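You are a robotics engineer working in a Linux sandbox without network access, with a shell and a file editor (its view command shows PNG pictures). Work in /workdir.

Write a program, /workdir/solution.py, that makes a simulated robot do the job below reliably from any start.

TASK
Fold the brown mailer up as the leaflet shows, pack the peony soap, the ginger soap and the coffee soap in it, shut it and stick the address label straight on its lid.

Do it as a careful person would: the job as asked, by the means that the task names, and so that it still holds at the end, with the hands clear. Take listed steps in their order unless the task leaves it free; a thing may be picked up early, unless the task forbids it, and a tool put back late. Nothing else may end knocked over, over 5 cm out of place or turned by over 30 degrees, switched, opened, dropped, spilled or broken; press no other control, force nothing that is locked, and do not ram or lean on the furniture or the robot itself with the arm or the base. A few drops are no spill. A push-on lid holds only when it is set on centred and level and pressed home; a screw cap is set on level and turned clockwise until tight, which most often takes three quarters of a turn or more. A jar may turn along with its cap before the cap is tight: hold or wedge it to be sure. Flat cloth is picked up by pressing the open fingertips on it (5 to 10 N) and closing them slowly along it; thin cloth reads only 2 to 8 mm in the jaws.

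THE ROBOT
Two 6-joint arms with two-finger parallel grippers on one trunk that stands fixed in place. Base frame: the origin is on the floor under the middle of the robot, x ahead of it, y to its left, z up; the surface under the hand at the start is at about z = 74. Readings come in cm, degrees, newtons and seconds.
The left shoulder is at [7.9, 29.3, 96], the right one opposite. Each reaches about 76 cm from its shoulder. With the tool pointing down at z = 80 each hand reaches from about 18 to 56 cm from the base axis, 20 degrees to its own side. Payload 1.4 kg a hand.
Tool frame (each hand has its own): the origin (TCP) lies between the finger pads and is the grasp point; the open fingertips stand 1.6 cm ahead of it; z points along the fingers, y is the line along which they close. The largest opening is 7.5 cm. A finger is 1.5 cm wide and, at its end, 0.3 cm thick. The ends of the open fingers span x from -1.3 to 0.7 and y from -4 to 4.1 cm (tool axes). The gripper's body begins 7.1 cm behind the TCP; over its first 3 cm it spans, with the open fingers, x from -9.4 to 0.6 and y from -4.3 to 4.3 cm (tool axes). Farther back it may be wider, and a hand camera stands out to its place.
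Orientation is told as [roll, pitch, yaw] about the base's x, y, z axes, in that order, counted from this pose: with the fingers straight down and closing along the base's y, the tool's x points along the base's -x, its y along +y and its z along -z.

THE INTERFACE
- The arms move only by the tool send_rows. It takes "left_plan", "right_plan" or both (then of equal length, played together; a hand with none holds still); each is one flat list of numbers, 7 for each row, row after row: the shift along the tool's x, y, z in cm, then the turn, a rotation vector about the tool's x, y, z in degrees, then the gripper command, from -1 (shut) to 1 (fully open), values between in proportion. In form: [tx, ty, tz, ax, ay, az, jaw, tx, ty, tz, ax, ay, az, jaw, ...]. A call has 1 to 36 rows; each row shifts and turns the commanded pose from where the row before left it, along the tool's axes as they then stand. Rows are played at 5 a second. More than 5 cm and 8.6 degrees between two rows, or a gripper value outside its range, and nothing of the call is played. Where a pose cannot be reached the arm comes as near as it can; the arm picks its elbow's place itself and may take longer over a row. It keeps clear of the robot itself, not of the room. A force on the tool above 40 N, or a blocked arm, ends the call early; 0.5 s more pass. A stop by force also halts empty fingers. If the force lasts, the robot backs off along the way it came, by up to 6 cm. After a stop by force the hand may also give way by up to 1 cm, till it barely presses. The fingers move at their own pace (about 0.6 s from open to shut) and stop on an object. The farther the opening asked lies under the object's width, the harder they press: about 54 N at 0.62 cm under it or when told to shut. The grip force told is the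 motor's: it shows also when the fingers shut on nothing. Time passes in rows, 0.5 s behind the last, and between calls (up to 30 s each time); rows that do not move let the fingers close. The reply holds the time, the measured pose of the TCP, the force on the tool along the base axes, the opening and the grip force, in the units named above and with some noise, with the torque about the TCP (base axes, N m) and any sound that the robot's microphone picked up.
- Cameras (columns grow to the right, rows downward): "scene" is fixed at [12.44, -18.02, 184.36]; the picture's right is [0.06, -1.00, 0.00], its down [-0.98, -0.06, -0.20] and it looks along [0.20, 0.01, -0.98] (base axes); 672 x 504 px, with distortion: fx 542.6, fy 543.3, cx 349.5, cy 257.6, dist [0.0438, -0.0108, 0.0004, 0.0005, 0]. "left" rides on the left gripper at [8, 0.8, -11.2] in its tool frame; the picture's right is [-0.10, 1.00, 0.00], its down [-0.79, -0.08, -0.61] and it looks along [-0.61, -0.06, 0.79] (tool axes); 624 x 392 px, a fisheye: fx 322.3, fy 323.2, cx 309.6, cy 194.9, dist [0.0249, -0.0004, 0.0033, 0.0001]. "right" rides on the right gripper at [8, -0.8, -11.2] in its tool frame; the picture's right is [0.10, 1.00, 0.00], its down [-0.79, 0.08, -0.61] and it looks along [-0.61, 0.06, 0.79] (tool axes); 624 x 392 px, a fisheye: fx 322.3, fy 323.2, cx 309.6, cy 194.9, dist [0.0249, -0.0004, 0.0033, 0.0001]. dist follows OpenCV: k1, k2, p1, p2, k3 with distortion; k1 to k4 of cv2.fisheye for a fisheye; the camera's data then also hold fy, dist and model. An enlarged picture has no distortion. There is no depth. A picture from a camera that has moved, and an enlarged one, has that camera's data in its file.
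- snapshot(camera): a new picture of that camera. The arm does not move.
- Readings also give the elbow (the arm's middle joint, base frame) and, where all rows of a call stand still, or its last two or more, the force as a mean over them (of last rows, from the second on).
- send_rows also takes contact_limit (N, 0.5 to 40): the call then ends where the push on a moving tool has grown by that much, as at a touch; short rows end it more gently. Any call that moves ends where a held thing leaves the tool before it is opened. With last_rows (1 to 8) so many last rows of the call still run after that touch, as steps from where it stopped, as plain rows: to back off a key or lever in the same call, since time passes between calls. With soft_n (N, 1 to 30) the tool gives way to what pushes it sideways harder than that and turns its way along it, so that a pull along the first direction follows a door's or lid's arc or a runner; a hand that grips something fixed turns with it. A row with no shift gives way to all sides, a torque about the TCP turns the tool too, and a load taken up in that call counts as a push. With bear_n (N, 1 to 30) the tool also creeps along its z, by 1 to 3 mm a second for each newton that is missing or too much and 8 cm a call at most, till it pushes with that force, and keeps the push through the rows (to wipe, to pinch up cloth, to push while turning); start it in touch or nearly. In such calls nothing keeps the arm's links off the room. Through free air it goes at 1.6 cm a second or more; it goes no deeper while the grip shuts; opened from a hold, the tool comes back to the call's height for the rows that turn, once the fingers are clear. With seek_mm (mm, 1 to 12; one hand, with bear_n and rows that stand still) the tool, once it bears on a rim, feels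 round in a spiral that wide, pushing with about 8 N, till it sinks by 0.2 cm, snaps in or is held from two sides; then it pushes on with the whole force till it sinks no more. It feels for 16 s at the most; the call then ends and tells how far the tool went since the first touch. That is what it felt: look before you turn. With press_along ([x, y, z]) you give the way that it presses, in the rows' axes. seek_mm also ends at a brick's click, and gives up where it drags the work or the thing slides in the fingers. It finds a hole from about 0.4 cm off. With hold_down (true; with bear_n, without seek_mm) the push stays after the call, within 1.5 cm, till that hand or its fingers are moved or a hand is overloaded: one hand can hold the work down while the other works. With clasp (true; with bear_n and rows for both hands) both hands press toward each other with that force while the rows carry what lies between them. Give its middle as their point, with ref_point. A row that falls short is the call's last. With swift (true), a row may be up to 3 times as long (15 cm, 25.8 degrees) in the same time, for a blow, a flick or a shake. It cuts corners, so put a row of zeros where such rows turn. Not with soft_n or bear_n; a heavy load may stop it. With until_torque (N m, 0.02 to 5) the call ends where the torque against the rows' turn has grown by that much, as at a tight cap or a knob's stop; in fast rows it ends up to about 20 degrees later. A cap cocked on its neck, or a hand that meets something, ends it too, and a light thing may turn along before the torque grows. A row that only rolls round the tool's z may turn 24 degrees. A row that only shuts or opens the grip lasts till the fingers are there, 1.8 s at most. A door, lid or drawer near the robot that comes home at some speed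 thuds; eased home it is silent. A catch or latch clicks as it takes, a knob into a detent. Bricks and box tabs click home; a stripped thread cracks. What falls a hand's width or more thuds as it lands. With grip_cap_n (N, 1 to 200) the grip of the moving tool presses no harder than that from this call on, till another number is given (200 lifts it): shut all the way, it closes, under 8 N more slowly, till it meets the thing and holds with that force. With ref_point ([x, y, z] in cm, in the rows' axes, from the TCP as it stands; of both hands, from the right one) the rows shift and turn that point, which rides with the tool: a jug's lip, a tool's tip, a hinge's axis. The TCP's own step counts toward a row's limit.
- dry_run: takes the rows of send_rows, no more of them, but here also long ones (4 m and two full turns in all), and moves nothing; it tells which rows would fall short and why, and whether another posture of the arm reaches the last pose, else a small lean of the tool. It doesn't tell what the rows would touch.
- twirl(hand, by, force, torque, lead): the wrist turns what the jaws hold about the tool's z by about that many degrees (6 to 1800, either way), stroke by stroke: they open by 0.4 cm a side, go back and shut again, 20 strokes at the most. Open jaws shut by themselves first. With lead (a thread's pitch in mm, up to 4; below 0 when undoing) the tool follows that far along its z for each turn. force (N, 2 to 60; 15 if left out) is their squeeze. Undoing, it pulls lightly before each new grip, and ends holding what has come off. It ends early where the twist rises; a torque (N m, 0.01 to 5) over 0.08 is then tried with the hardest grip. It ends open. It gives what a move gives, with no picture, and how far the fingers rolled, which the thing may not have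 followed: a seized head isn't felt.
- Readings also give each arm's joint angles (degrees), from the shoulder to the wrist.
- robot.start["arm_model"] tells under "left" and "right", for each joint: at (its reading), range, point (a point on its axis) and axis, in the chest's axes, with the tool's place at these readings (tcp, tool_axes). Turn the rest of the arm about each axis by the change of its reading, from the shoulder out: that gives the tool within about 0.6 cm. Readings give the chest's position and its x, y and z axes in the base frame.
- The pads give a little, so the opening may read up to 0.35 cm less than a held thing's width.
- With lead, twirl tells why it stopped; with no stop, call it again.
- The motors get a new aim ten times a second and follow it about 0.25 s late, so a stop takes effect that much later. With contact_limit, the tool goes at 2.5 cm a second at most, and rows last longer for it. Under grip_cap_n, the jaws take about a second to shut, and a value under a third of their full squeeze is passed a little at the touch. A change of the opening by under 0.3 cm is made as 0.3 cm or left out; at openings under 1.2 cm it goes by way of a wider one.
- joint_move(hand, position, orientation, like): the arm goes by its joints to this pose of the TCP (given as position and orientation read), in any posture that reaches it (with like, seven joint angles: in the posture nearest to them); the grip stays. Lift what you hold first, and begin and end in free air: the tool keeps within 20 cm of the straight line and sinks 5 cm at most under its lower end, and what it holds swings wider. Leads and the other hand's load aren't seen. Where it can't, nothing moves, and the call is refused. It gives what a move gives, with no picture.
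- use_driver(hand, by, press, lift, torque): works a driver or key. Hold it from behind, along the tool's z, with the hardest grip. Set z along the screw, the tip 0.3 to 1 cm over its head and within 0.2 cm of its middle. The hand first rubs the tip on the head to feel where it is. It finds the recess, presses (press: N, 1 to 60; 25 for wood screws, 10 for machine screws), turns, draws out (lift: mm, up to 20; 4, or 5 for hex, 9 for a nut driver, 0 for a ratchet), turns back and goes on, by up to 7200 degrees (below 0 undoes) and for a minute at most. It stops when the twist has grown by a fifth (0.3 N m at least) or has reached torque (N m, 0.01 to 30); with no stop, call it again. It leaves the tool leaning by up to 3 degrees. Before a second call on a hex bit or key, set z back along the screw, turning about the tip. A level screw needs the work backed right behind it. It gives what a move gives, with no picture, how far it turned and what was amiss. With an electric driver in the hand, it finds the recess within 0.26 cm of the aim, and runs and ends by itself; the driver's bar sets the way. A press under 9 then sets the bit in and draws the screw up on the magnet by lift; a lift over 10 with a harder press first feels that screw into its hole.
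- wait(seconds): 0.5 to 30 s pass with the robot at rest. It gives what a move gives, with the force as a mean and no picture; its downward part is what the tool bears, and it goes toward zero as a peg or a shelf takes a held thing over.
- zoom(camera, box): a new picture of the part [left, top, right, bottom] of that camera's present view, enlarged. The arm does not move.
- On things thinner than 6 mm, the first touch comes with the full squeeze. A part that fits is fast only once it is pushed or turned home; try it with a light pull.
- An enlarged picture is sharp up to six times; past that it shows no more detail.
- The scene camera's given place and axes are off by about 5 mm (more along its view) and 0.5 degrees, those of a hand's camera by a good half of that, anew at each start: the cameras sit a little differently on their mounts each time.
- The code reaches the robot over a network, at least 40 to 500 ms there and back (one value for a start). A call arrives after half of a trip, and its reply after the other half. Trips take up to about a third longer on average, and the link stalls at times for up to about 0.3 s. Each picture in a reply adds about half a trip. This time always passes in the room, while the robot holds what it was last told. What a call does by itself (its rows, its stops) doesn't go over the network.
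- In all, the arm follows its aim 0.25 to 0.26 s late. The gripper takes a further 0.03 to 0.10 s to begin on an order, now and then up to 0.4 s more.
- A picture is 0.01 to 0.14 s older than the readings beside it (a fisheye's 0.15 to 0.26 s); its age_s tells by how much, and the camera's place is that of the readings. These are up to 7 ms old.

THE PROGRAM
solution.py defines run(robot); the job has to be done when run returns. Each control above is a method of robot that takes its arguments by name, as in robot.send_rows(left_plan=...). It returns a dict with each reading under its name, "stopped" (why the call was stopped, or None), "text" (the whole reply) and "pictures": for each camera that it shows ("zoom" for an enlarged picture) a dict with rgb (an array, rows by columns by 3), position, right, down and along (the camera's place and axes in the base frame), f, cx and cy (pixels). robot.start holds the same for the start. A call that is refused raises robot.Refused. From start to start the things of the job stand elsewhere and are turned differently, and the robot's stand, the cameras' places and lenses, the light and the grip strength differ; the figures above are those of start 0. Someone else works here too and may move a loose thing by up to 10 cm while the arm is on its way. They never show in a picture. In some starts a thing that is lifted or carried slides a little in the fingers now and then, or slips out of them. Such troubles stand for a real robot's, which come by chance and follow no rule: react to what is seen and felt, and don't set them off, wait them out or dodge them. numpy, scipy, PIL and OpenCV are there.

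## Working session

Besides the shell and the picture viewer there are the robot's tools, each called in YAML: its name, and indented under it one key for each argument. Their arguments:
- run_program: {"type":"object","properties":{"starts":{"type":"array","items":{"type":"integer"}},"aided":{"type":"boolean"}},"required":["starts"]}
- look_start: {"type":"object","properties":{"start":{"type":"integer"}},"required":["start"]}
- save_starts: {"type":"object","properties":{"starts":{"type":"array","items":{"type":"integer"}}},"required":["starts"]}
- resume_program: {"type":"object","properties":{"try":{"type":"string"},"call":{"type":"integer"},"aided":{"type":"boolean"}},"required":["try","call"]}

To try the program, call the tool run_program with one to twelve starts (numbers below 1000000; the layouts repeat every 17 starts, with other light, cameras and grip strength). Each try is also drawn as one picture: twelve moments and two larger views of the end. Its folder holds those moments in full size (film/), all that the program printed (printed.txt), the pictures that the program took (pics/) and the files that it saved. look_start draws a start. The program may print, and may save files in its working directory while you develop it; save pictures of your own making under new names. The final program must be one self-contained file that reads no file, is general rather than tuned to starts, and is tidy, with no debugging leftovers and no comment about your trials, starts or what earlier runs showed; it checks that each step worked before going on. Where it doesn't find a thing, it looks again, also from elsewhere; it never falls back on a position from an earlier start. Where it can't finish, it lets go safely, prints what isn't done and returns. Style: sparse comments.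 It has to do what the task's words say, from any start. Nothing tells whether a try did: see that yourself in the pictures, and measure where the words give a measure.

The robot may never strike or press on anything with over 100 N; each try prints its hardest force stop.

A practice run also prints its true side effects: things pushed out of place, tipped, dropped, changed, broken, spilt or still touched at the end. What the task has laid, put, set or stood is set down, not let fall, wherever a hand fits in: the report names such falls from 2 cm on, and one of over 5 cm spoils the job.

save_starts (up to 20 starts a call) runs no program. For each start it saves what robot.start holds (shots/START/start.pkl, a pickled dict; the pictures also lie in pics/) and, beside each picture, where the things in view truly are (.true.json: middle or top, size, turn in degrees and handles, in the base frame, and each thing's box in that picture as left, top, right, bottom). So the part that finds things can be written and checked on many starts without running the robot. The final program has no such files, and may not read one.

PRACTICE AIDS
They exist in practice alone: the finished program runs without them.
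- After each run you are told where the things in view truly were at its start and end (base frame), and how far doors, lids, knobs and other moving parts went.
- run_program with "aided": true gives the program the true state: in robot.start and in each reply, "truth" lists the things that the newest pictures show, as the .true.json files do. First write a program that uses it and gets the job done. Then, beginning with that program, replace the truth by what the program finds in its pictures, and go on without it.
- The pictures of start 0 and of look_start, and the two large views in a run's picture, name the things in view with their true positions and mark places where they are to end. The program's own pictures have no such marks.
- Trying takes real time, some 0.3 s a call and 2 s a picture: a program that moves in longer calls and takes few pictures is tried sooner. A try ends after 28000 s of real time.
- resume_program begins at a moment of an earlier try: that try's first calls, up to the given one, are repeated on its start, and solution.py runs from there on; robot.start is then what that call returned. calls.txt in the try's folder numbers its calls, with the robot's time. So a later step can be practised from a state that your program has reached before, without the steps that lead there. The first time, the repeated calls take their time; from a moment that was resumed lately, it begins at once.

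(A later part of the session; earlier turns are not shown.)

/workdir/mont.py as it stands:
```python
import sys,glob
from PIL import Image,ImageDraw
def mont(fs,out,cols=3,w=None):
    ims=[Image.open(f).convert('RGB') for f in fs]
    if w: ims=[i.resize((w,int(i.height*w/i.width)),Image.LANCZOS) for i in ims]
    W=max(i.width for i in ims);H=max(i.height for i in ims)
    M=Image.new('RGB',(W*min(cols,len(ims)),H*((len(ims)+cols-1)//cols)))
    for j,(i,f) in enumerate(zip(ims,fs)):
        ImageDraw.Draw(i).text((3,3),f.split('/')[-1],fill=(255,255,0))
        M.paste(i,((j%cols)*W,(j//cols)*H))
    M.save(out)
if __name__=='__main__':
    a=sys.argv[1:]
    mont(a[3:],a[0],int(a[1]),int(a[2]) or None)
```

run_program:
  starts: [103,93,94,95,96,97,98,100]

```text
start 103: the program ran to its end; ended at 937 s after 408 calls; force stops 0; side effects: none; picture: runs/106_start103/film.png
truly, at the start (base frame, cm): brown mailer middle [46.1, -0.1, 74.1], turned -91.0 degrees; peony soap middle [30.3, 29.5, 75.0], turned -85.0 degrees; brown mailer inside top [46.5, -0.2, 74.3], turned -91.0 degrees; ginger soap middle [38.9, 29.1, 75.0], turned -59.0 degrees; coffee soap middle [65.8, 25.4, 75.0], turned 155.0 degrees; address label middle [48.2, -31.2, 81.6], turned -115.0 degrees; foot bung middle [34.0, -50.5, 75.7], turned -90.0 degrees; mould pipe middle [34.0, -60.0, 79.5], turned 0.0 degrees; foot bung middle [43.5, -50.5, 75.7], turned -90.0 degrees; mould pipe middle [43.5, -60.0, 79.5], turned 0.0 degrees; foot bung middle [53.0, -50.5, 75.7], turned -90.0 degrees; mould pipe middle [53.0, -60.0, 79.5], turned 0.0 degrees; brown mailer left front ear middle [37.0, 13.1, 74.1], turned to -0.0 degrees (shut 90.0, open 0.0); label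 feeder middle [53.0, -33.4, 77.7], turned -115.0 degrees; brown mailer left wall top middle [46.2, 17.8, 74.1], turned to 0.0 degrees (shut 90.0, open 0.0); brown mailer left outer wall middle [46.2, 14.1, 74.1], turned to -0.0 degrees (shut 90.0, open 0.0)
truly, at the end (base frame, cm): address label middle [37.9, -0.3, 80.9], turned -94.0 degrees; foot bung middle [34.0, -50.5, 75.7], turned -90.0 degrees; label feeder middle [53.0, -33.4, 77.7], turned -114.0 degrees; brown mailer left wall top middle [38.1, 11.3, 81.0], turned to 90.4 degrees (shut 90.0, open 0.0); foot bung middle [43.5, -50.5, 75.7], turned -90.0 degrees; brown mailer right wall top middle [37.5, -9.7, 81.0], turned to 88.4 degrees (shut 90.0, open 0.0); brown mailer left outer wall middle [38.1, 11.7, 77.6], turned to 89.6 degrees (shut 90.0, open 0.0); brown mailer left inner wall middle [38.1, 11.0, 77.6], turned to 89.0 degrees (shut 90.0, open 0.0); brown mailer right outer wall middle [37.5, -10.0, 77.6], turned to 89.6 degrees (shut 90.0, open 0.0); mould pipe middle [34.0, -60.0, 79.5], turned 0.0 degrees; mould pipe middle [43.5, -60.0, 79.5], turned 0.0 degrees; foot bung middle [53.0, -50.5, 75.7], turned -90.0 degrees; mould pipe middle [53.0, -60.0, 79.5], turned 0.0 degrees; brown mailer lid middle [37.9, 0.8, 80.7], turned to 91.5 degrees (shut 90.0, open 0.0); brown mailer front wall middle [31.9, 1.0, 77.5], turned to 89.4 degrees (shut 90.0, open 0.0); leaflet middle [72.9, -42.5, 87.3], turned -90.0 degrees
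truly, parts that move: brown mailer left front ear turns from 90 (shut) to 0 (open) degrees: -0 at the start, -77.9 to 172 on the way, 89.5 at the end; brown mailer left wall top turns from 90 (shut) to 0 (open) degrees: 0 at the start, -0.7 to 92.7 on the way, 90.4 at the end; brown mailer left outer wall turns from 90 (shut) to 0 (open) degrees: -0 at the start, -0.1 to 90.5 on the way, 89.6 at the end; brown mailer right front ear turns from 90 (shut) to 0 (open) degrees: -0 at the start, -77.9 to 172 on the way, 89.5 at the end; brown mailer left inner wall turns from 90 (shut) to 0 (open) degrees: 0 at the start, 0 to 123 on the way, 89 at the end; brown mailer right wall top turns from 90 (shut) to 0 (open) degrees: 0 at the start, -0.8 to 90.3 on the way, 88.4 at the end; brown mailer right outer wall turns from 90 (shut) to 0 (open) degrees: -0 at the start, -0.1 to 90.4 on the way, 89.6 at the end; brown mailer right inner wall turns from 90 (shut) to 0 (open) degrees: 0 at the start, 0 to 124.5 on the way, 90.8 at the end
The mailer is folded, packed, shut and labelled.

start 93: the program ran to its end; ended at 1008 s after 405 calls; force stops 1, the hardest at 40 N; side effects: none; picture: runs/106_start93/film.png
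truly, at the start (base frame, cm): brown mailer middle [39.4, 5.7, 74.1], turned -99.0 degrees; peony soap middle [44.2, 40.5, 75.0], turned 66.0 degrees; brown mailer inside top [39.8, 5.6, 74.3], turned -99.0 degrees; ginger soap middle [57.9, 41.8, 75.0], turned -166.0 degrees; coffee soap middle [57.9, 31.6, 75.0], turned -27.0 degrees; address label middle [44.3, -26.5, 81.6], turned -109.0 degrees; mould pipe middle [39.0, -50.0, 79.5], turned 0.0 degrees; foot bung middle [39.0, -40.5, 75.7], turned -90.0 degrees; mould pipe middle [48.5, -50.0, 79.5], turned 0.0 degrees; foot bung middle [48.5, -40.5, 75.7], turned -90.0 degrees; label feeder middle [49.3, -28.3, 77.7], turned -109.0 degrees; brown mailer right inner wall middle [35.8, -15.7, 74.1], turned to 0.0 degrees (shut 90.0, open 0.0); pull knob middle [36.5, -65.0, 75.1], turned 0.0 degrees; mould pipe middle [58.0, -50.0, 79.5], turned 0.0 degrees; foot bung middle [58.0, -40.5, 75.7], turned -90.0 degrees; brown mailer right wall top middle [36.4, -12.0, 74.1], turned to 0.0 degrees (shut 90.0, open 0.0)
truly, at the end (base frame, cm): brown mailer middle [37.8, 2.1, 74.1], turned -89.0 degrees; address label middle [37.9, 1.0, 80.9], turned -91.0 degrees; foot bung middle [39.0, -40.5, 75.7], turned -90.0 degrees; mould pipe middle [39.0, -50.0, 79.5], turned 0.0 degrees; label feeder middle [49.3, -28.3, 77.7], turned -109.0 degrees; foot bung middle [48.5, -40.5, 75.7], turned -90.0 degrees; brown mailer left wall top middle [37.7, 12.7, 81.0], turned to 90.1 degrees (shut 90.0, open 0.0); mould pipe middle [48.5, -50.0, 79.5], turned 0.0 degrees; brown mailer left outer wall middle [37.7, 13.0, 77.6], turned to 89.6 degrees (shut 90.0, open 0.0); brown mailer left inner wall middle [37.7, 12.3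, 77.6], turned to 89.3 degrees (shut 90.0, open 0.0); brown mailer right wall top middle [38.0, -8.4, 81.0], turned to 89.4 degrees (shut 90.0, open 0.0); brown mailer right outer wall middle [38.0, -8.7, 77.6], turned to 89.6 degrees (shut 90.0, open 0.0); brown mailer right inner wall middle [38.0, -8.0, 77.6], turned to 90.0 degrees (shut 90.0, open 0.0); foot bung middle [58.0, -40.5, 75.7], turned -90.0 degrees; brown mailer right lid wing middle [38.1, -7.0, 78.2], turned to 103.1 degrees (shut 90.0, open 0.0); mould pipe middle [58.0, -50.0, 79.5], turned 0.0 degrees
truly, parts that move: brown mailer right inner wall turns from 90 (shut) to 0 (open) degrees: 0 at the start, 0 to 129.1 on the way, 90 at the end; brown mailer right wall top turns from 90 (shut) to 0 (open) degrees: 0 at the start, -0.6 to 91.2 on the way, 89.4 at the end; brown mailer left front ear turns from 90 (shut) to 0 (open) degrees: -0 at the start, -78 to 172 on the way, 89.5 at the end; brown mailer left outer wall turns from 90 (shut) to 0 (open) degrees: -0 at the start, -0.1 to 90.6 on the way, 89.6 at the end; brown mailer left wall top turns from 90 (shut) to 0 (open) degrees: 0 at the start, -0.8 to 91.6 on the way, 90.1 at the end; brown mailer front wall turns from 90 (shut) to 0 (open) degrees: -0 at the start, -0 to 161.4 on the way, 89.4 at the end; brown mailer right outer wall turns from 90 (shut) to 0 (open) degrees: -0 at the start, -0.1 to 90.5 on the way, 89.6 at the end; brown mailer left inner wall turns from 90 (shut) to 0 (open) degrees: 0 at the start, 0 to 123.3 on the way, 89.3 at the end
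The mailer is folded, packed, shut and labelled.

start 94: the program ran to its end; ended at 1110 s after 471 calls; force stops 0; side effects: none; picture: runs/106_start94/film.png
truly, at the start (base frame, cm): brown mailer middle [30.9, 1.0, 74.1], turned -87.0 degrees; peony soap middle [27.5, 32.4, 75.0], turned -133.0 degrees; brown mailer inside top [31.3, 1.0, 74.3], turned -87.0 degrees; ginger soap middle [39.4, 35.6, 75.0], turned -137.0 degrees; coffee soap middle [51.0, 26.0, 75.0], turned 31.0 degrees; address label middle [43.1, -24.7, 81.6], turned -127.0 degrees; brown mailer left inner wall middle [29.8, 22.7, 74.1], turned to 0.0 degrees (shut 90.0, open 0.0); brown mailer left wall top middle [30.0, 19.0, 74.1], turned to 0.0 degrees (shut 90.0, open 0.0); brown mailer left outer wall middle [30.2, 15.3, 74.1], turned to -0.0 degrees (shut 90.0, open 0.0); brown mailer front wall middle [21.6, 0.6, 74.1], turned to -0.0 degrees (shut 90.0, open 0.0); brown mailer left back ear middle [39.4, 14.6, 74.1], turned to 0.0 degrees (shut 90.0, open 0.0); brown mailer right front ear middle [22.3, -12.5, 74.1], turned to -0.0 degrees (shut 90.0, open 0.0); brown mailer left front ear middle [21.1, 13.7, 74.1], turned to -0.0 degrees (shut 90.0, open 0.0); brown mailer right outer wall middle [31.5, -13.2, 74.1], turned to -0.0 degrees (shut 90.0, open 0.0); brown mailer back wall middle [40.2, 1.5, 74.1], turned to -0.0 degrees (shut 90.0, open 0.0); brown mailer right wall top middle [31.7, -16.9, 74.1], turned to 0.0 degrees (shut 90.0, open 0.0)
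truly, at the end (base frame, cm): address label middle [36.7, 1.7, 80.9], turned -91.0 degrees; foot bung middle [29.0, -45.5, 75.7], turned -90.0 degrees; foot bung middle [38.5, -45.5, 75.7], turned -90.0 degrees; label feeder middle [47.3, -27.9, 77.7], turned -127.0 degrees; brown mailer left wall top middle [36.3, 12.9, 81.0], turned to 89.7 degrees (shut 90.0, open 0.0); mould pipe middle [29.0, -55.0, 79.5], turned 0.0 degrees; mould pipe middle [38.5, -55.0, 79.5], turned 0.0 degrees; brown mailer left outer wall middle [36.3, 13.3, 77.6], turned to 89.6 degrees (shut 90.0, open 0.0); foot bung middle [48.0, -45.5, 75.7], turned -90.0 degrees; brown mailer left inner wall middle [36.3, 12.5, 77.6], turned to 89.7 degrees (shut 90.0, open 0.0); brown mailer right wall top middle [36.5, -8.1, 81.0], turned to 87.9 degrees (shut 90.0, open 0.0); mould pipe middle [48.0, -55.0, 79.5], turned 0.0 degrees; brown mailer right outer wall middle [36.5, -8.5, 77.6], turned to 89.6 degrees (shut 90.0, open 0.0); brown mailer right inner wall middle [36.5, -7.7, 77.6], turned to 91.5 degrees (shut 90.0, open 0.0); brown mailer right lid wing middle [36.6, -6.7, 78.2], turned to 103.1 degrees (shut 90.0, open 0.0); brown mailer lid middle [36.5, 2.4, 80.7], turned to 91.5 degrees (shut 90.0, open 0.0)
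truly, parts that move: brown mailer left inner wall turns from 90 (shut) to 0 (open) degrees: 0 at the start, 0 to 121.9 on the way, 89.7 at the end; brown mailer left wall top turns from 90 (shut) to 0 (open) degrees: 0 at the start, -0.7 to 92.9 on the way, 89.7 at the end; brown mailer left outer wall turns from 90 (shut) to 0 (open) degrees: -0 at the start, -0.1 to 91 on the way, 89.6 at the end; brown mailer front wall turns from 90 (shut) to 0 (open) degrees: -0 at the start, -0 to 161.5 on the way, 89.4 at the end; brown mailer left back ear turns from 90 (shut) to 0 (open) degrees: 0 at the start, 0 to 172 on the way, 89.5 at the end; brown mailer right front ear turns from 90 (shut) to 0 (open) degrees: -0 at the start, -78.2 to 172 on the way, 89.5 at the end; brown mailer left front ear turns from 90 (shut) to 0 (open) degrees: -0 at the start, -78.2 to 172 on the way, 89.5 at the end; brown mailer right outer wall turns from 90 (shut) to 0 (open) degrees: -0 at the start, -0.1 to 90.4 on the way, 89.6 at the end
The mailer is folded, packed, shut and labelled.

start 95: the program ran to its end; ended at 858 s after 400 calls; force stops 0; side effects: none; picture: runs/106_start95/film.png
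truly, at the start (base frame, cm): brown mailer middle [37.3, -3.3, 74.1], turned -107.0 degrees; peony soap middle [35.1, 31.4, 75.0], turned -165.0 degrees; brown mailer inside top [37.7, -3.4, 74.3], turned -107.0 degrees; ginger soap middle [59.8, 26.1, 75.0], turned -124.0 degrees; coffee soap middle [49.0, 29.2, 75.0], turned -1.0 degrees; address label middle [38.6, -40.0, 81.6], turned -86.0 degrees; brown mailer right outer wall middle [33.2, -16.9, 74.1], turned to -0.0 degrees (shut 90.0, open 0.0); brown mailer right front ear middle [24.7, -13.2, 74.1], turned to -0.0 degrees (shut 90.0, open 0.0); brown mailer right wall top middle [32.1, -20.5, 74.1], turned to 0.0 degrees (shut 90.0, open 0.0); brown mailer front wall middle [28.4, -0.6, 74.1], turned to 0.0 degrees (shut 90.0, open 0.0); brown mailer right inner wall middle [31.0, -24.0, 74.1], turned to 0.0 degrees (shut 90.0, open 0.0); brown mailer right back ear middle [42.3, -18.5, 74.1], turned to 0.0 degrees (shut 90.0, open 0.0); brown mailer back wall middle [46.2, -6.0, 74.1], turned to -0.0 degrees (shut 90.0, open 0.0); brown mailer right lid wing middle [51.4, -20.3, 74.1], turned to 0.0 degrees (shut 90.0, open 0.0); brown mailer left front ear middle [32.3, 11.9, 74.1], turned to -0.0 degrees (shut 90.0, open 0.0); brown mailer lid middle [54.9, -8.6, 74.1], turned to -0.0 degrees (shut 90.0, open 0.0)
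truly, at the end (base frame, cm): address label middle [38.4, -1.9, 80.9], turned -95.0 degrees; label feeder middle [43.9, -39.7, 77.7], turned -86.0 degrees; foot bung middle [34.0, -50.5, 75.7], turned -90.0 degrees; brown mailer right wall top middle [37.5, -11.0, 81.0], turned to 89.1 degrees (shut 90.0, open 0.0); foot bung middle [43.5, -50.5, 75.7], turned -90.0 degrees; brown mailer left wall top middle [38.9, 10.0, 81.0], turned to 88.6 degrees (shut 90.0, open 0.0); brown mailer right outer wall middle [37.5, -11.3, 77.6], turned to 89.6 degrees (shut 90.0, open 0.0); brown mailer right lid wing middle [37.8, -9.6, 78.2], turned to 103.1 degrees (shut 90.0, open 0.0); mould pipe middle [34.0, -60.0, 79.5], turned 0.0 degrees; brown mailer left outer wall middle [39.0, 10.3, 77.6], turned to 89.6 degrees (shut 90.0, open 0.0); brown mailer left inner wall middle [38.9, 9.6, 77.6], turned to 90.8 degrees (shut 90.0, open 0.0); mould pipe middle [43.5, -60.0, 79.5], turned 0.0 degrees; foot bung middle [53.0, -50.5, 75.7], turned -90.0 degrees; mould pipe middle [53.0, -60.0, 79.5], turned 0.0 degrees; brown mailer lid middle [38.3, -0.5, 80.7], turned to 91.5 degrees (shut 90.0, open 0.0); leaflet middle [68.1, -41.7, 87.3], turned -90.0 degrees
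truly, parts that move: brown mailer right outer wall turns from 90 (shut) to 0 (open) degrees: -0 at the start, -0.1 to 90.5 on the way, 89.6 at the end; brown mailer right front ear turns from 90 (shut) to 0 (open) degrees: -0 at the start, -78.9 to 172 on the way, 89.5 at the end; brown mailer right wall top turns from 90 (shut) to 0 (open) degrees: 0 at the start, -0.9 to 91.4 on the way, 89.1 at the end; brown mailer front wall turns from 90 (shut) to 0 (open) degrees: 0 at the start, 0 to 161.8 on the way, 89.4 at the end; brown mailer right inner wall turns from 90 (shut) to 0 (open) degrees: 0 at the start, 0 to 124.9 on the way, 90.3 at the end; brown mailer right back ear turns from 90 (shut) to 0 (open) degrees: 0 at the start, 0 to 172 on the way, 89.5 at the end; brown mailer back wall turns from 90 (shut) to 0 (open) degrees: -0 at the start, -0.1 to 91.1 on the way, 90.8 at the end; brown mailer right lid wing turns from 90 (shut) to 0 (open) degrees: 0 at the start, -2 to 172 on the way, 103.1 at the end
The mailer is folded, packed, shut and labelled.

start 96: the program ran to its end; ended at 955 s after 435 calls; force stops 1, the hardest at 40 N; side effects: none; picture: runs/106_start96/film.png
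truly, at the start (base frame, cm): brown mailer middle [41.2, 9.8, 74.1], turned -70.0 degrees; peony soap middle [31.4, 40.9, 75.0], turned 93.0 degrees; brown mailer inside top [41.6, 10.0, 74.3], turned -70.0 degrees; ginger soap middle [40.7, 41.7, 75.0], turned -159.0 degrees; coffee soap middle [52.2, 36.3, 75.0], turned 139.0 degrees; address label middle [36.9, -25.9, 81.6], turned -107.0 degrees; foot bung middle [34.0, -40.5, 75.7], turned -90.0 degrees; mould pipe middle [34.0, -50.0, 79.5], turned 0.0 degrees; label feeder middle [41.9, -27.5, 77.7], turned -107.0 degrees; foot bung middle [43.5, -40.5, 75.7], turned -90.0 degrees; mould pipe middle [43.5, -50.0, 79.5], turned 0.0 degrees; brown mailer left inner wall middle [33.7, 30.1, 74.1], turned to 0.0 degrees (shut 90.0, open 0.0); brown mailer left wall top middle [34.9, 26.7, 74.1], turned to 0.0 degrees (shut 90.0, open 0.0); brown mailer left front ear middle [28.1, 18.9, 74.1], turned to -0.0 degrees (shut 90.0, open 0.0); brown mailer left outer wall middle [36.3, 23.2, 74.1], turned to -0.0 degrees (shut 90.0, open 0.0); foot bung middle [53.0, -40.5, 75.7], turned -90.0 degrees
truly, at the end (base frame, cm): brown mailer middle [38.5, 4.1, 74.1], turned -93.0 degrees; address label middle [38.8, 3.0, 80.9], turned -94.0 degrees; foot bung middle [34.0, -40.5, 75.7], turned -90.0 degrees; label feeder middle [41.9, -27.5, 77.7], turned -107.0 degrees; mould pipe middle [34.0, -50.0, 79.5], turned 0.0 degrees; foot bung middle [43.5, -40.5, 75.7], turned -90.0 degrees; mould pipe middle [43.5, -50.0, 79.5], turned 0.0 degrees; brown mailer left wall top middle [39.1, 14.6, 81.0], turned to 90.3 degrees (shut 90.0, open 0.0); brown mailer left outer wall middle [39.1, 14.9, 77.6], turned to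 89.6 degrees (shut 90.0, open 0.0); brown mailer left inner wall middle [39.0, 14.2, 77.6], turned to 89.1 degrees (shut 90.0, open 0.0); foot bung middle [53.0, -40.5, 75.7], turned -90.0 degrees; mould pipe middle [53.0, -50.0, 79.5], turned 0.0 degrees; brown mailer right wall top middle [37.9, -6.4, 81.0], turned to 88.2 degrees (shut 90.0, open 0.0); brown mailer right outer wall middle [37.8, -6.7, 77.6], turned to 89.6 degrees (shut 90.0, open 0.0); brown mailer lid middle [38.5, 4.1, 80.7], turned to 91.5 degrees (shut 90.0, open 0.0); brown mailer right lid wing middle [38.1, -5.0, 78.2], turned to 103.1 degrees (shut 90.0, open 0.0)
truly, parts that move: brown mailer left inner wall turns from 90 (shut) to 0 (open) degrees: 0 at the start, 0 to 124.6 on the way, 89.1 at the end; brown mailer left wall top turns from 90 (shut) to 0 (open) degrees: 0 at the start, -0.7 to 92.1 on the way, 90.3 at the end; brown mailer left front ear turns from 90 (shut) to 0 (open) degrees: -0 at the start, -77.1 to 172 on the way, 89.8 at the end; brown mailer left outer wall turns from 90 (shut) to 0 (open) degrees: -0 at the start, -0.1 to 90.7 on the way, 89.6 at the end; brown mailer front wall turns from 90 (shut) to 0 (open) degrees: 0 at the start, 0 to 161.2 on the way, 89.4 at the end; brown mailer right front ear turns from 90 (shut) to 0 (open) degrees: -0 at the start, -77.1 to 172 on the way, 89.8 at the end; brown mailer left back ear turns from 90 (shut) to 0 (open) degrees: 0 at the start, 0 to 172 on the way, 89.7 at the end; brown mailer back wall turns from 90 (shut) to 0 (open) degrees: -0 at the start, -0.1 to 91.1 on the way, 90.8 at the end
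The mailer is folded, packed, shut and labelled.

start 97: the program ran to its end; ended at 988 s after 435 calls; force stops 0; side effects: none; picture: runs/106_start97/film.png
truly, at the start (base frame, cm): brown mailer middle [38.4, 1.1, 74.1], turned -108.0 degrees; peony soap middle [57.4, 18.6, 75.0], turned -162.0 degrees; brown mailer inside top [38.8, 1.0, 74.3], turned -108.0 degrees; ginger soap middle [27.5, 31.8, 75.0], turned -122.0 degrees; coffee soap middle [41.7, 30.3, 75.0], turned 89.0 degrees; address label middle [38.3, -39.4, 81.6], turned -68.0 degrees; brown mailer right outer wall middle [34.0, -12.5, 74.1], turned to -0.0 degrees (shut 90.0, open 0.0); brown mailer left front ear middle [33.7, 16.4, 74.1], turned to -0.0 degrees (shut 90.0, open 0.0); brown mailer right front ear middle [25.6, -8.6, 74.1], turned to -0.0 degrees (shut 90.0, open 0.0); brown mailer right wall top middle [32.9, -16.0, 74.1], turned to 0.0 degrees (shut 90.0, open 0.0); brown mailer right inner wall middle [31.8, -19.5, 74.1], turned to 0.0 degrees (shut 90.0, open 0.0); brown mailer left wall top middle [43.9, 18.2, 74.1], turned to 0.0 degrees (shut 90.0, open 0.0); brown mailer right back ear middle [43.1, -14.2, 74.1], turned to 0.0 degrees (shut 90.0, open 0.0); brown mailer left inner wall middle [45.0, 21.7, 74.1], turned to 0.0 degrees (shut 90.0, open 0.0); brown mailer left outer wall middle [42.7, 14.6, 74.1], turned to -0.0 degrees (shut 90.0, open 0.0); brown mailer front wall middle [29.5, 3.9, 74.1], turned to 0.0 degrees (shut 90.0, open 0.0)
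truly, at the end (base frame, cm): address label middle [36.6, -6.7, 80.9], turned -99.0 degrees; label feeder middle [43.2, -37.4, 77.7], turned -67.0 degrees; brown mailer right wall top middle [35.3, -15.9, 81.0], turned to 89.5 degrees (shut 90.0, open 0.0); brown mailer right outer wall middle [35.3, -16.2, 77.6], turned to 89.6 degrees (shut 90.0, open 0.0); brown mailer right lid wing middle [35.6, -14.5, 78.2], turned to 103.1 degrees (shut 90.0, open 0.0); foot bung middle [29.0, -50.5, 75.7], turned -90.0 degrees; foot bung middle [38.5, -50.5, 75.7], turned -90.0 degrees; foot bung middle [48.0, -50.5, 75.7], turned -90.0 degrees; mould pipe middle [29.0, -60.0, 79.5], turned 0.0 degrees; mould pipe middle [38.5, -60.0, 79.5], turned 0.0 degrees; brown mailer lid middle [36.8, -5.4, 80.7], turned to 91.5 degrees (shut 90.0, open 0.0); brown mailer left wall top middle [38.2, 5.0, 81.0], turned to 89.7 degrees (shut 90.0, open 0.0); mould pipe middle [48.0, -60.0, 79.5], turned 0.0 degrees; leaflet middle [64.4, -42.1, 87.3], turned -86.0 degrees; brown mailer back wall middle [42.6, -6.2, 77.6], turned to 90.8 degrees (shut 90.0, open 0.0); brown mailer front wall middle [30.9, -4.6, 77.5], turned to 89.4 degrees (shut 90.0, open 0.0)
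truly, parts that move: brown mailer right outer wall turns from 90 (shut) to 0 (open) degrees: -0 at the start, -0.1 to 90.4 on the way, 89.6 at the end; brown mailer left front ear turns from 90 (shut) to 0 (open) degrees: -0 at the start, -78.3 to 172 on the way, 89.5 at the end; brown mailer right front ear turns from 90 (shut) to 0 (open) degrees: -0 at the start, -78.3 to 172 on the way, 89.5 at the end; brown mailer right wall top turns from 90 (shut) to 0 (open) degrees: 0 at the start, -0.7 to 92 on the way, 89.5 at the end; brown mailer right inner wall turns from 90 (shut) to 0 (open) degrees: 0 at the start, 0 to 126.6 on the way, 89.9 at the end; brown mailer left wall top turns from 90 (shut) to 0 (open) degrees: 0 at the start, -0.5 to 91.4 on the way, 89.7 at the end; brown mailer right back ear turns from 90 (shut) to 0 (open) degrees: 0 at the start, 0 to 172 on the way, 89.5 at the end; brown mailer left inner wall turns from 90 (shut) to 0 (open) degrees: 0 at the start, 0 to 119.6 on the way, 89.7 at the end
The mailer is folded, packed, shut and labelled.

start 98: the program ran to its end; ended at 989 s after 431 calls; force stops 0; side effects: none; picture: runs/106_start98/film.png
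truly, at the start (base frame, cm): brown mailer middle [42.4, 3.3, 74.1], turned -75.0 degrees; peony soap middle [66.4, 29.5, 75.0], turned 13.0 degrees; brown mailer inside top [42.8, 3.4, 74.3], turned -75.0 degrees; ginger soap middle [53.5, 40.2, 75.0], turned 91.0 degrees; coffee soap middle [34.2, 31.4, 75.0], turned -123.0 degrees; address label middle [50.8, -28.0, 81.6], turned -70.0 degrees; brown mailer left inner wall middle [36.8, 24.2, 74.1], turned to 0.0 degrees (shut 90.0, open 0.0); brown mailer left wall top middle [37.7, 20.7, 74.1], turned to 0.0 degrees (shut 90.0, open 0.0); brown mailer front wall middle [33.5, 0.9, 74.1], turned to 0.0 degrees (shut 90.0, open 0.0); brown mailer left outer wall middle [38.7, 17.1, 74.1], turned to -0.0 degrees (shut 90.0, open 0.0); brown mailer right front ear middle [37.0, -11.8, 74.1], turned to 0.0 degrees (shut 90.0, open 0.0); brown mailer left front ear middle [30.2, 13.6, 74.2], turned to -0.0 degrees (shut 90.0, open 0.0); brown mailer left back ear middle [47.9, 18.4, 74.1], turned to 0.0 degrees (shut 90.0, open 0.0); brown mailer right outer wall middle [46.1, -10.5, 74.1], turned to 0.0 degrees (shut 90.0, open 0.0); brown mailer right wall top middle [47.1, -14.1, 74.2], turned to 0.0 degrees (shut 90.0, open 0.0); brown mailer left lid wing middle [57.1, 19.9, 74.1], turned to 0.0 degrees (shut 90.0, open 0.0)
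truly, at the end (base frame, cm): address label middle [37.6, 0.7, 80.9], turned -94.0 degrees; foot bung middle [39.0, -40.5, 75.7], turned -90.0 degrees; mould pipe middle [39.0, -50.0, 79.5], turned 0.0 degrees; foot bung middle [48.5, -40.5, 75.7], turned -90.0 degrees; brown mailer left wall top middle [38.1, 12.2, 81.0], turned to 88.5 degrees (shut 90.0, open 0.0); mould pipe middle [48.5, -50.0, 79.5], turned 0.0 degrees; brown mailer left outer wall middle [38.1, 12.5, 77.6], turned to 89.6 degrees (shut 90.0, open 0.0); brown mailer left inner wall middle [38.1, 11.8, 77.6], turned to 90.9 degrees (shut 90.0, open 0.0); brown mailer right wall top middle [37.0, -8.8, 81.0], turned to 87.5 degrees (shut 90.0, open 0.0); label feeder middle [56.0, -26.5, 77.7], turned -69.0 degrees; brown mailer right outer wall middle [37.0, -9.1, 77.6], turned to 89.6 degrees (shut 90.0, open 0.0); brown mailer right lid wing middle [37.2, -7.4, 78.2], turned to 103.1 degrees (shut 90.0, open 0.0); foot bung middle [58.0, -40.5, 75.7], turned -90.0 degrees; mould pipe middle [58.0, -50.0, 79.5], turned 0.0 degrees; brown mailer lid middle [37.6, 1.7, 80.7], turned to 91.4 degrees (shut 90.0, open 0.0); brown mailer front wall middle [31.6, 2.0, 77.5], turned to 89.4 degrees (shut 90.0, open 0.0)
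truly, parts that move: brown mailer left inner wall turns from 90 (shut) to 0 (open) degrees: 0 at the start, 0 to 119.7 on the way, 90.9 at the end; brown mailer left wall top turns from 90 (shut) to 0 (open) degrees: 0 at the start, -1 to 92.1 on the way, 88.5 at the end; brown mailer front wall turns from 90 (shut) to 0 (open) degrees: 0 at the start, 0 to 161.6 on the way, 89.4 at the end; brown mailer left outer wall turns from 90 (shut) to 0 (open) degrees: -0 at the start, -0.1 to 90.5 on the way, 89.6 at the end; brown mailer right front ear turns from 90 (shut) to 0 (open) degrees: 0 at the start, -78.5 to 172 on the way, 89.5 at the end; brown mailer left front ear turns from 90 (shut) to 0 (open) degrees: -0 at the start, -78.5 to 172 on the way, 89.5 at the end; brown mailer left back ear turns from 90 (shut) to 0 (open) degrees: 0 at the start, 0 to 172 on the way, 89.5 at the end; brown mailer right outer wall turns from 90 (shut) to 0 (open) degrees: 0 at the start, -0.1 to 90.4 on the way, 89.6 at the end
The mailer is folded, packed, shut and labelled.

start 100: the program ran to its end; ended at 981 s after 464 calls; force stops 0; side effects: none; picture: runs/106_start100/film.png
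truly, at the start (base frame, cm): brown mailer middle [44.3, 7.0, 74.1], turned -69.0 degrees; peony soap middle [31.3, 34.3, 75.0], turned -138.0 degrees; brown mailer inside top [44.7, 7.1, 74.3], turned -69.0 degrees; ginger soap middle [48.1, 38.3, 75.0], turned -103.0 degrees; coffee soap middle [59.6, 33.8, 75.0], turned 108.0 degrees; address label middle [36.0, -26.1, 81.6], turned -95.0 degrees; mould pipe middle [34.0, -50.0, 79.5], turned 0.0 degrees; brown mailer left inner wall middle [36.4, 27.2, 74.1], turned to 0.0 degrees (shut 90.0, open 0.0); foot bung middle [34.0, -40.5, 75.7], turned -90.0 degrees; brown mailer left wall top middle [37.8, 23.7, 74.1], turned to 0.0 degrees (shut 90.0, open 0.0); mould pipe middle [43.5, -50.0, 79.5], turned 0.0 degrees; brown mailer left outer wall middle [39.1, 20.3, 74.1], turned to -0.0 degrees (shut 90.0, open 0.0); foot bung middle [43.5, -40.5, 75.7], turned -90.0 degrees; label feeder middle [41.2, -26.6, 77.7], turned -95.0 degrees; brown mailer left back ear middle [48.1, 22.6, 74.1], turned to 0.0 degrees (shut 90.0, open 0.0); brown mailer left front ear middle [31.0, 15.9, 74.1], turned to -0.0 degrees (shut 90.0, open 0.0)
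truly, at the end (base frame, cm): brown mailer middle [35.5, 2.3, 74.1], turned -89.0 degrees; address label middle [35.7, 1.1, 80.9], turned -87.0 degrees; foot bung middle [34.0, -40.5, 75.7], turned -90.0 degrees; label feeder middle [41.2, -26.6, 77.7], turned -95.0 degrees; mould pipe middle [34.0, -50.0, 79.5], turned 0.0 degrees; foot bung middle [43.5, -40.5, 75.7], turned -90.0 degrees; mould pipe middle [43.5, -50.0, 79.5], turned 0.0 degrees; brown mailer left wall top middle [35.3, 12.9, 81.0], turned to 88.7 degrees (shut 90.0, open 0.0); brown mailer left outer wall middle [35.3, 13.2, 77.6], turned to 89.6 degrees (shut 90.0, open 0.0); brown mailer left inner wall middle [35.3, 12.5, 77.6], turned to 90.6 degrees (shut 90.0, open 0.0); foot bung middle [53.0, -40.5, 75.7], turned -90.0 degrees; brown mailer right wall top middle [35.7, -8.2, 81.0], turned to 87.7 degrees (shut 90.0, open 0.0); mould pipe middle [53.0, -50.0, 79.5], turned 0.0 degrees; brown mailer right outer wall middle [35.7, -8.5, 77.6], turned to 89.6 degrees (shut 90.0, open 0.0); brown mailer right lid wing middle [35.8, -6.8, 78.2], turned to 103.2 degrees (shut 90.0, open 0.0); brown mailer lid middle [35.5, 2.3, 80.7], turned to 91.5 degrees (shut 90.0, open 0.0)
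truly, parts that move: brown mailer left inner wall turns from 90 (shut) to 0 (open) degrees: 0 at the start, 0 to 122.5 on the way, 90.6 at the end; brown mailer left wall top turns from 90 (shut) to 0 (open) degrees: 0 at the start, -0.5 to 92.3 on the way, 88.7 at the end; brown mailer left outer wall turns from 90 (shut) to 0 (open) degrees: -0 at the start, -0.1 to 90.5 on the way, 89.6 at the end; brown mailer left back ear turns from 90 (shut) to 0 (open) degrees: 0 at the start, 0 to 172 on the way, 89.5 at the end; brown mailer left front ear turns from 90 (shut) to 0 (open) degrees: -0 at the start, -77.8 to 172 on the way, 89.5 at the end; brown mailer right front ear turns from 90 (shut) to 0 (open) degrees: -0 at the start, -77.8 to 172 on the way, 89.5 at the end; brown mailer front wall turns from 90 (shut) to 0 (open) degrees: 0 at the start, 0 to 161.4 on the way, 89.4 at the end; brown mailer right wall top turns from 90 (shut) to 0 (open) degrees: 0 at the start, -0.7 to 89.7 on the way, 87.7 at the end
The mailer is folded, packed, shut and labelled.
```

```bash
cd /workdir; cmp solution.py runs/106_start103/solution.py && echo same; cat chk.py | head -30; timeout 90 python3 chk.py 106; ls -la /tmp/in.png /tmp/end.png
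```

```text
same
import sys,glob
from PIL import Image,ImageDraw
runs=sorted(glob.glob(f'runs/{sys.argv[1]}_start*'),key=lambda r:int(r.split('start')[1]))
for out,k in (('/tmp/in.png',-11),('/tmp/end.png',-1)):
    M=Image.new('RGB',(4*420,330*((len(runs)+3)//4)))
    for j,r in enumerate(runs):
        f=sorted(glob.glob(r+'/pics/*.png'))[k]
        im=Image.open(f).convert('RGB').crop((100,0,520,330))
        ImageDraw.Draw(im).text((3,3),r[5:]+' '+f.split('/')[-1],fill=(255,255,0))
        M.paste(im,((j%4)*420,(j//4)*330))
    M.save(out)
-rw-r--r-- 1 agent agent 1345786 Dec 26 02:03 /tmp/end.png
-rw-r--r-- 1 agent agent 1448886 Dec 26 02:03 /tmp/in.png
```

View /tmp/in.png

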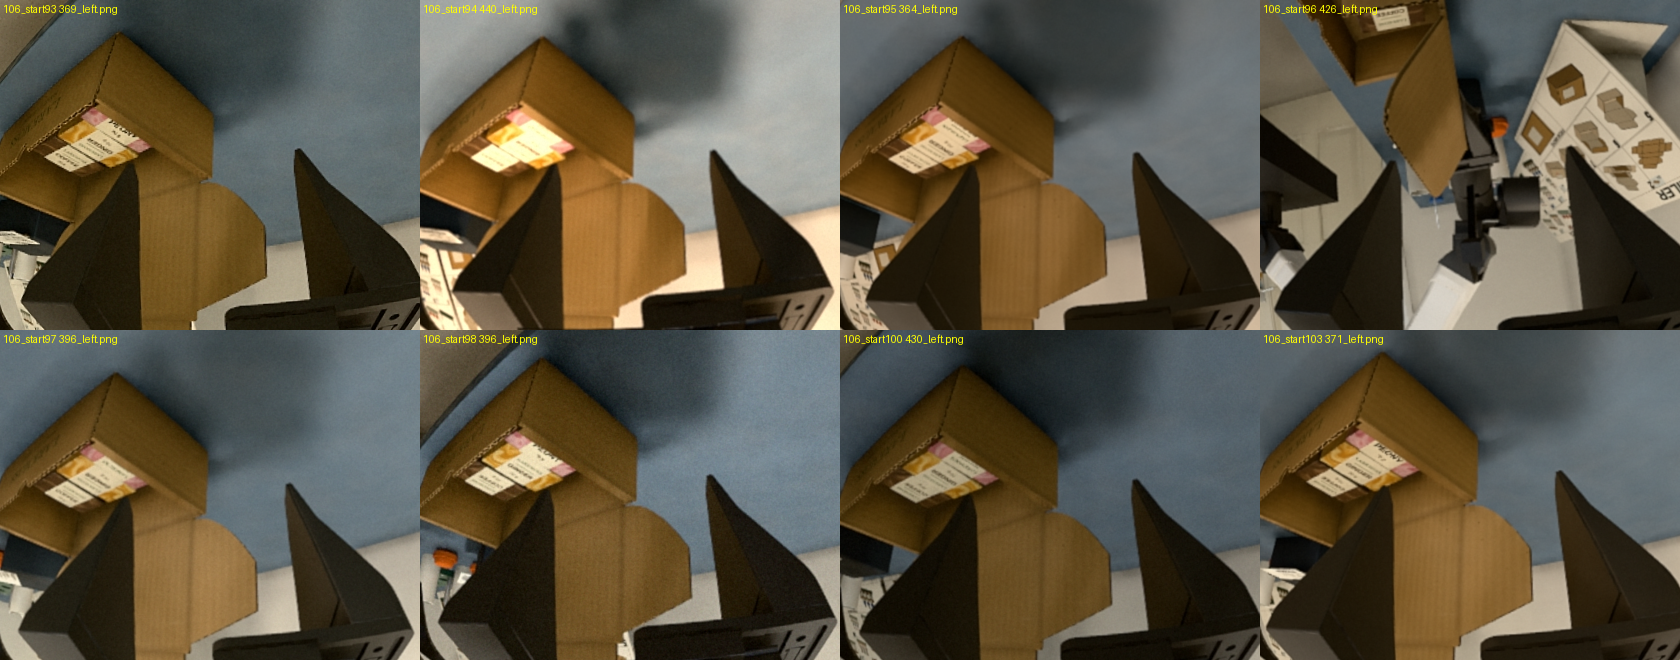

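View /tmp/end.png

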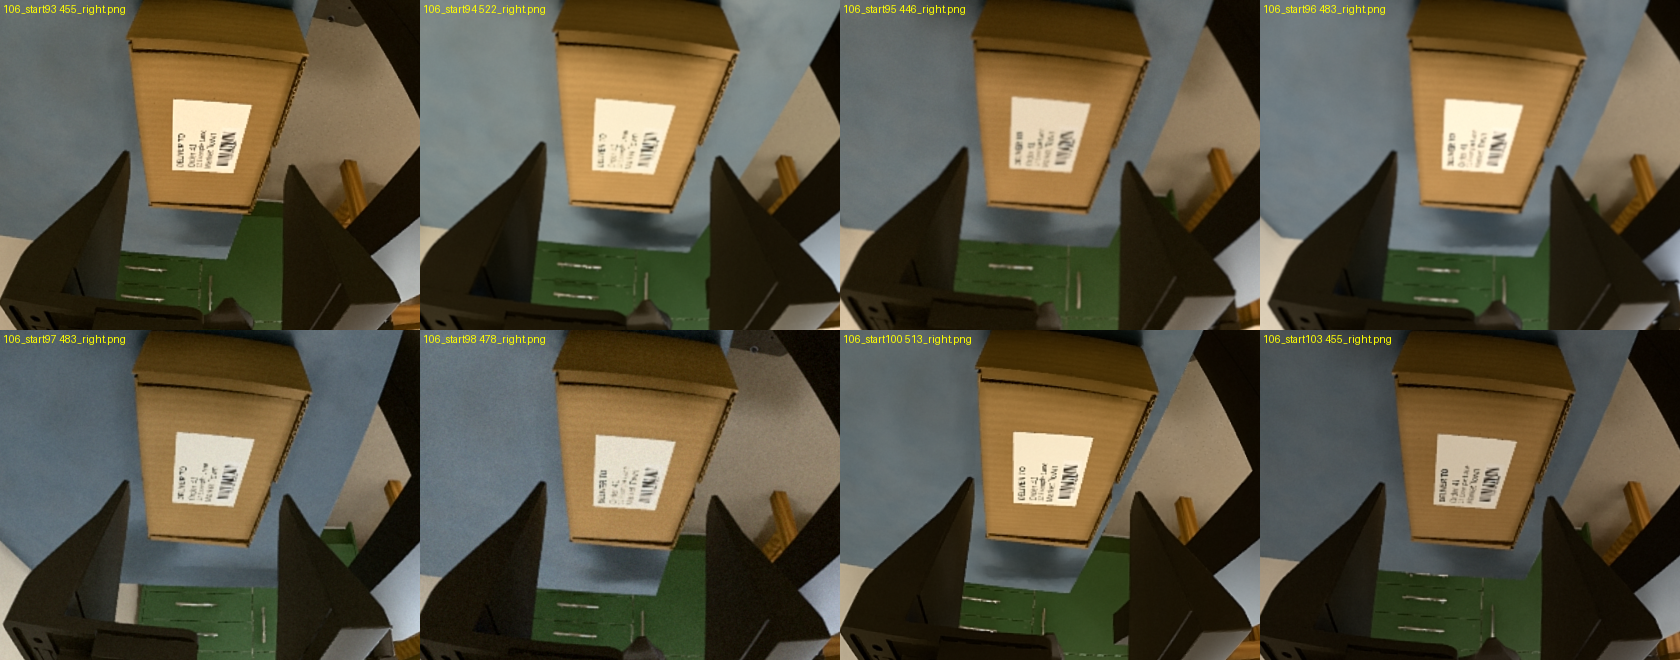

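```bash
cd /workdir; python3 mont.py /tmp/m.png 4 480 $(ls runs/106_start96/pics/*.png | tail -16 | head -4) $(ls runs/104_start92/pics/*.png | tail -12 | head -2) $(ls runs/104_start106/pics/*.png | tail -12 | head -2)
```

```text
(no output)
```

View /tmp/m.png

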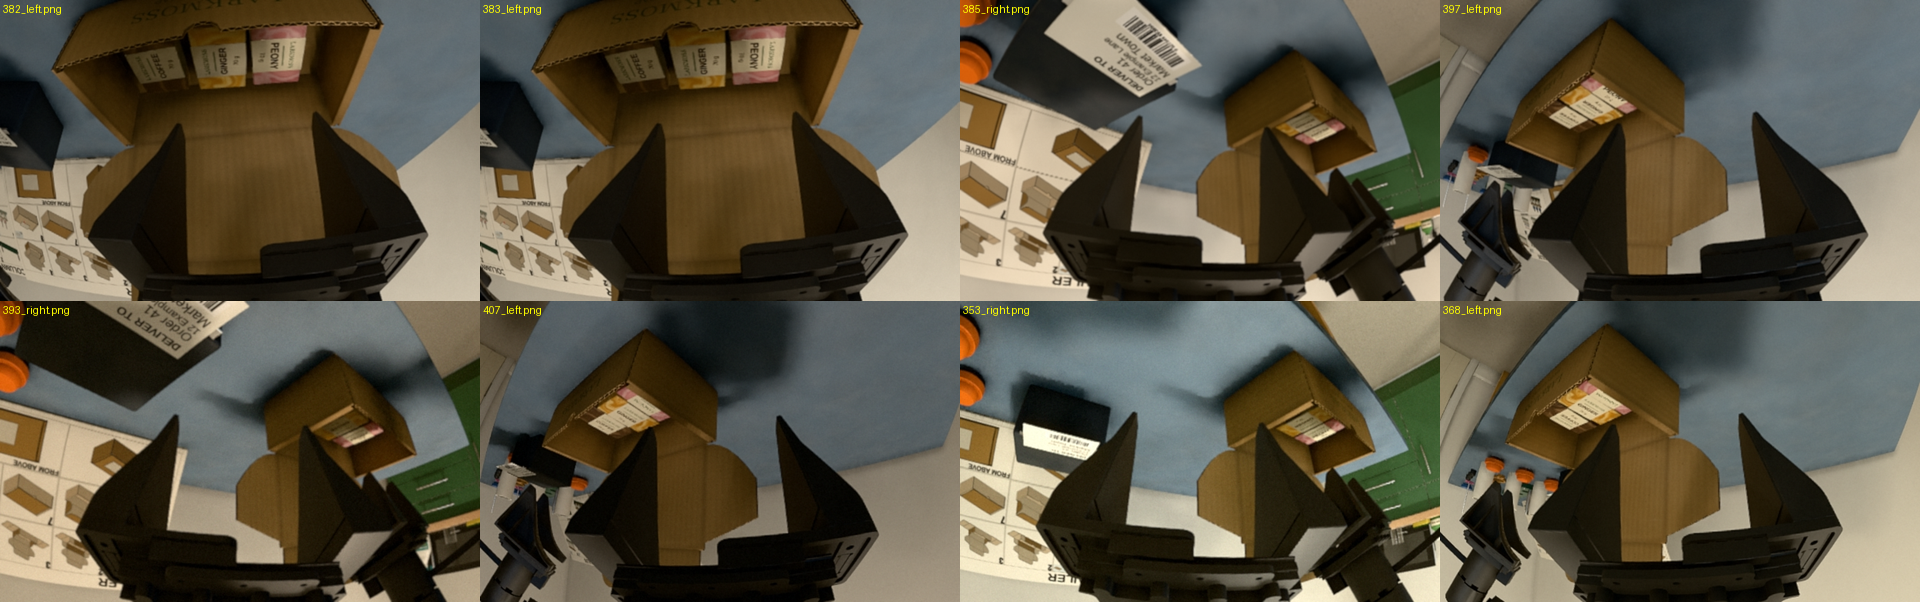

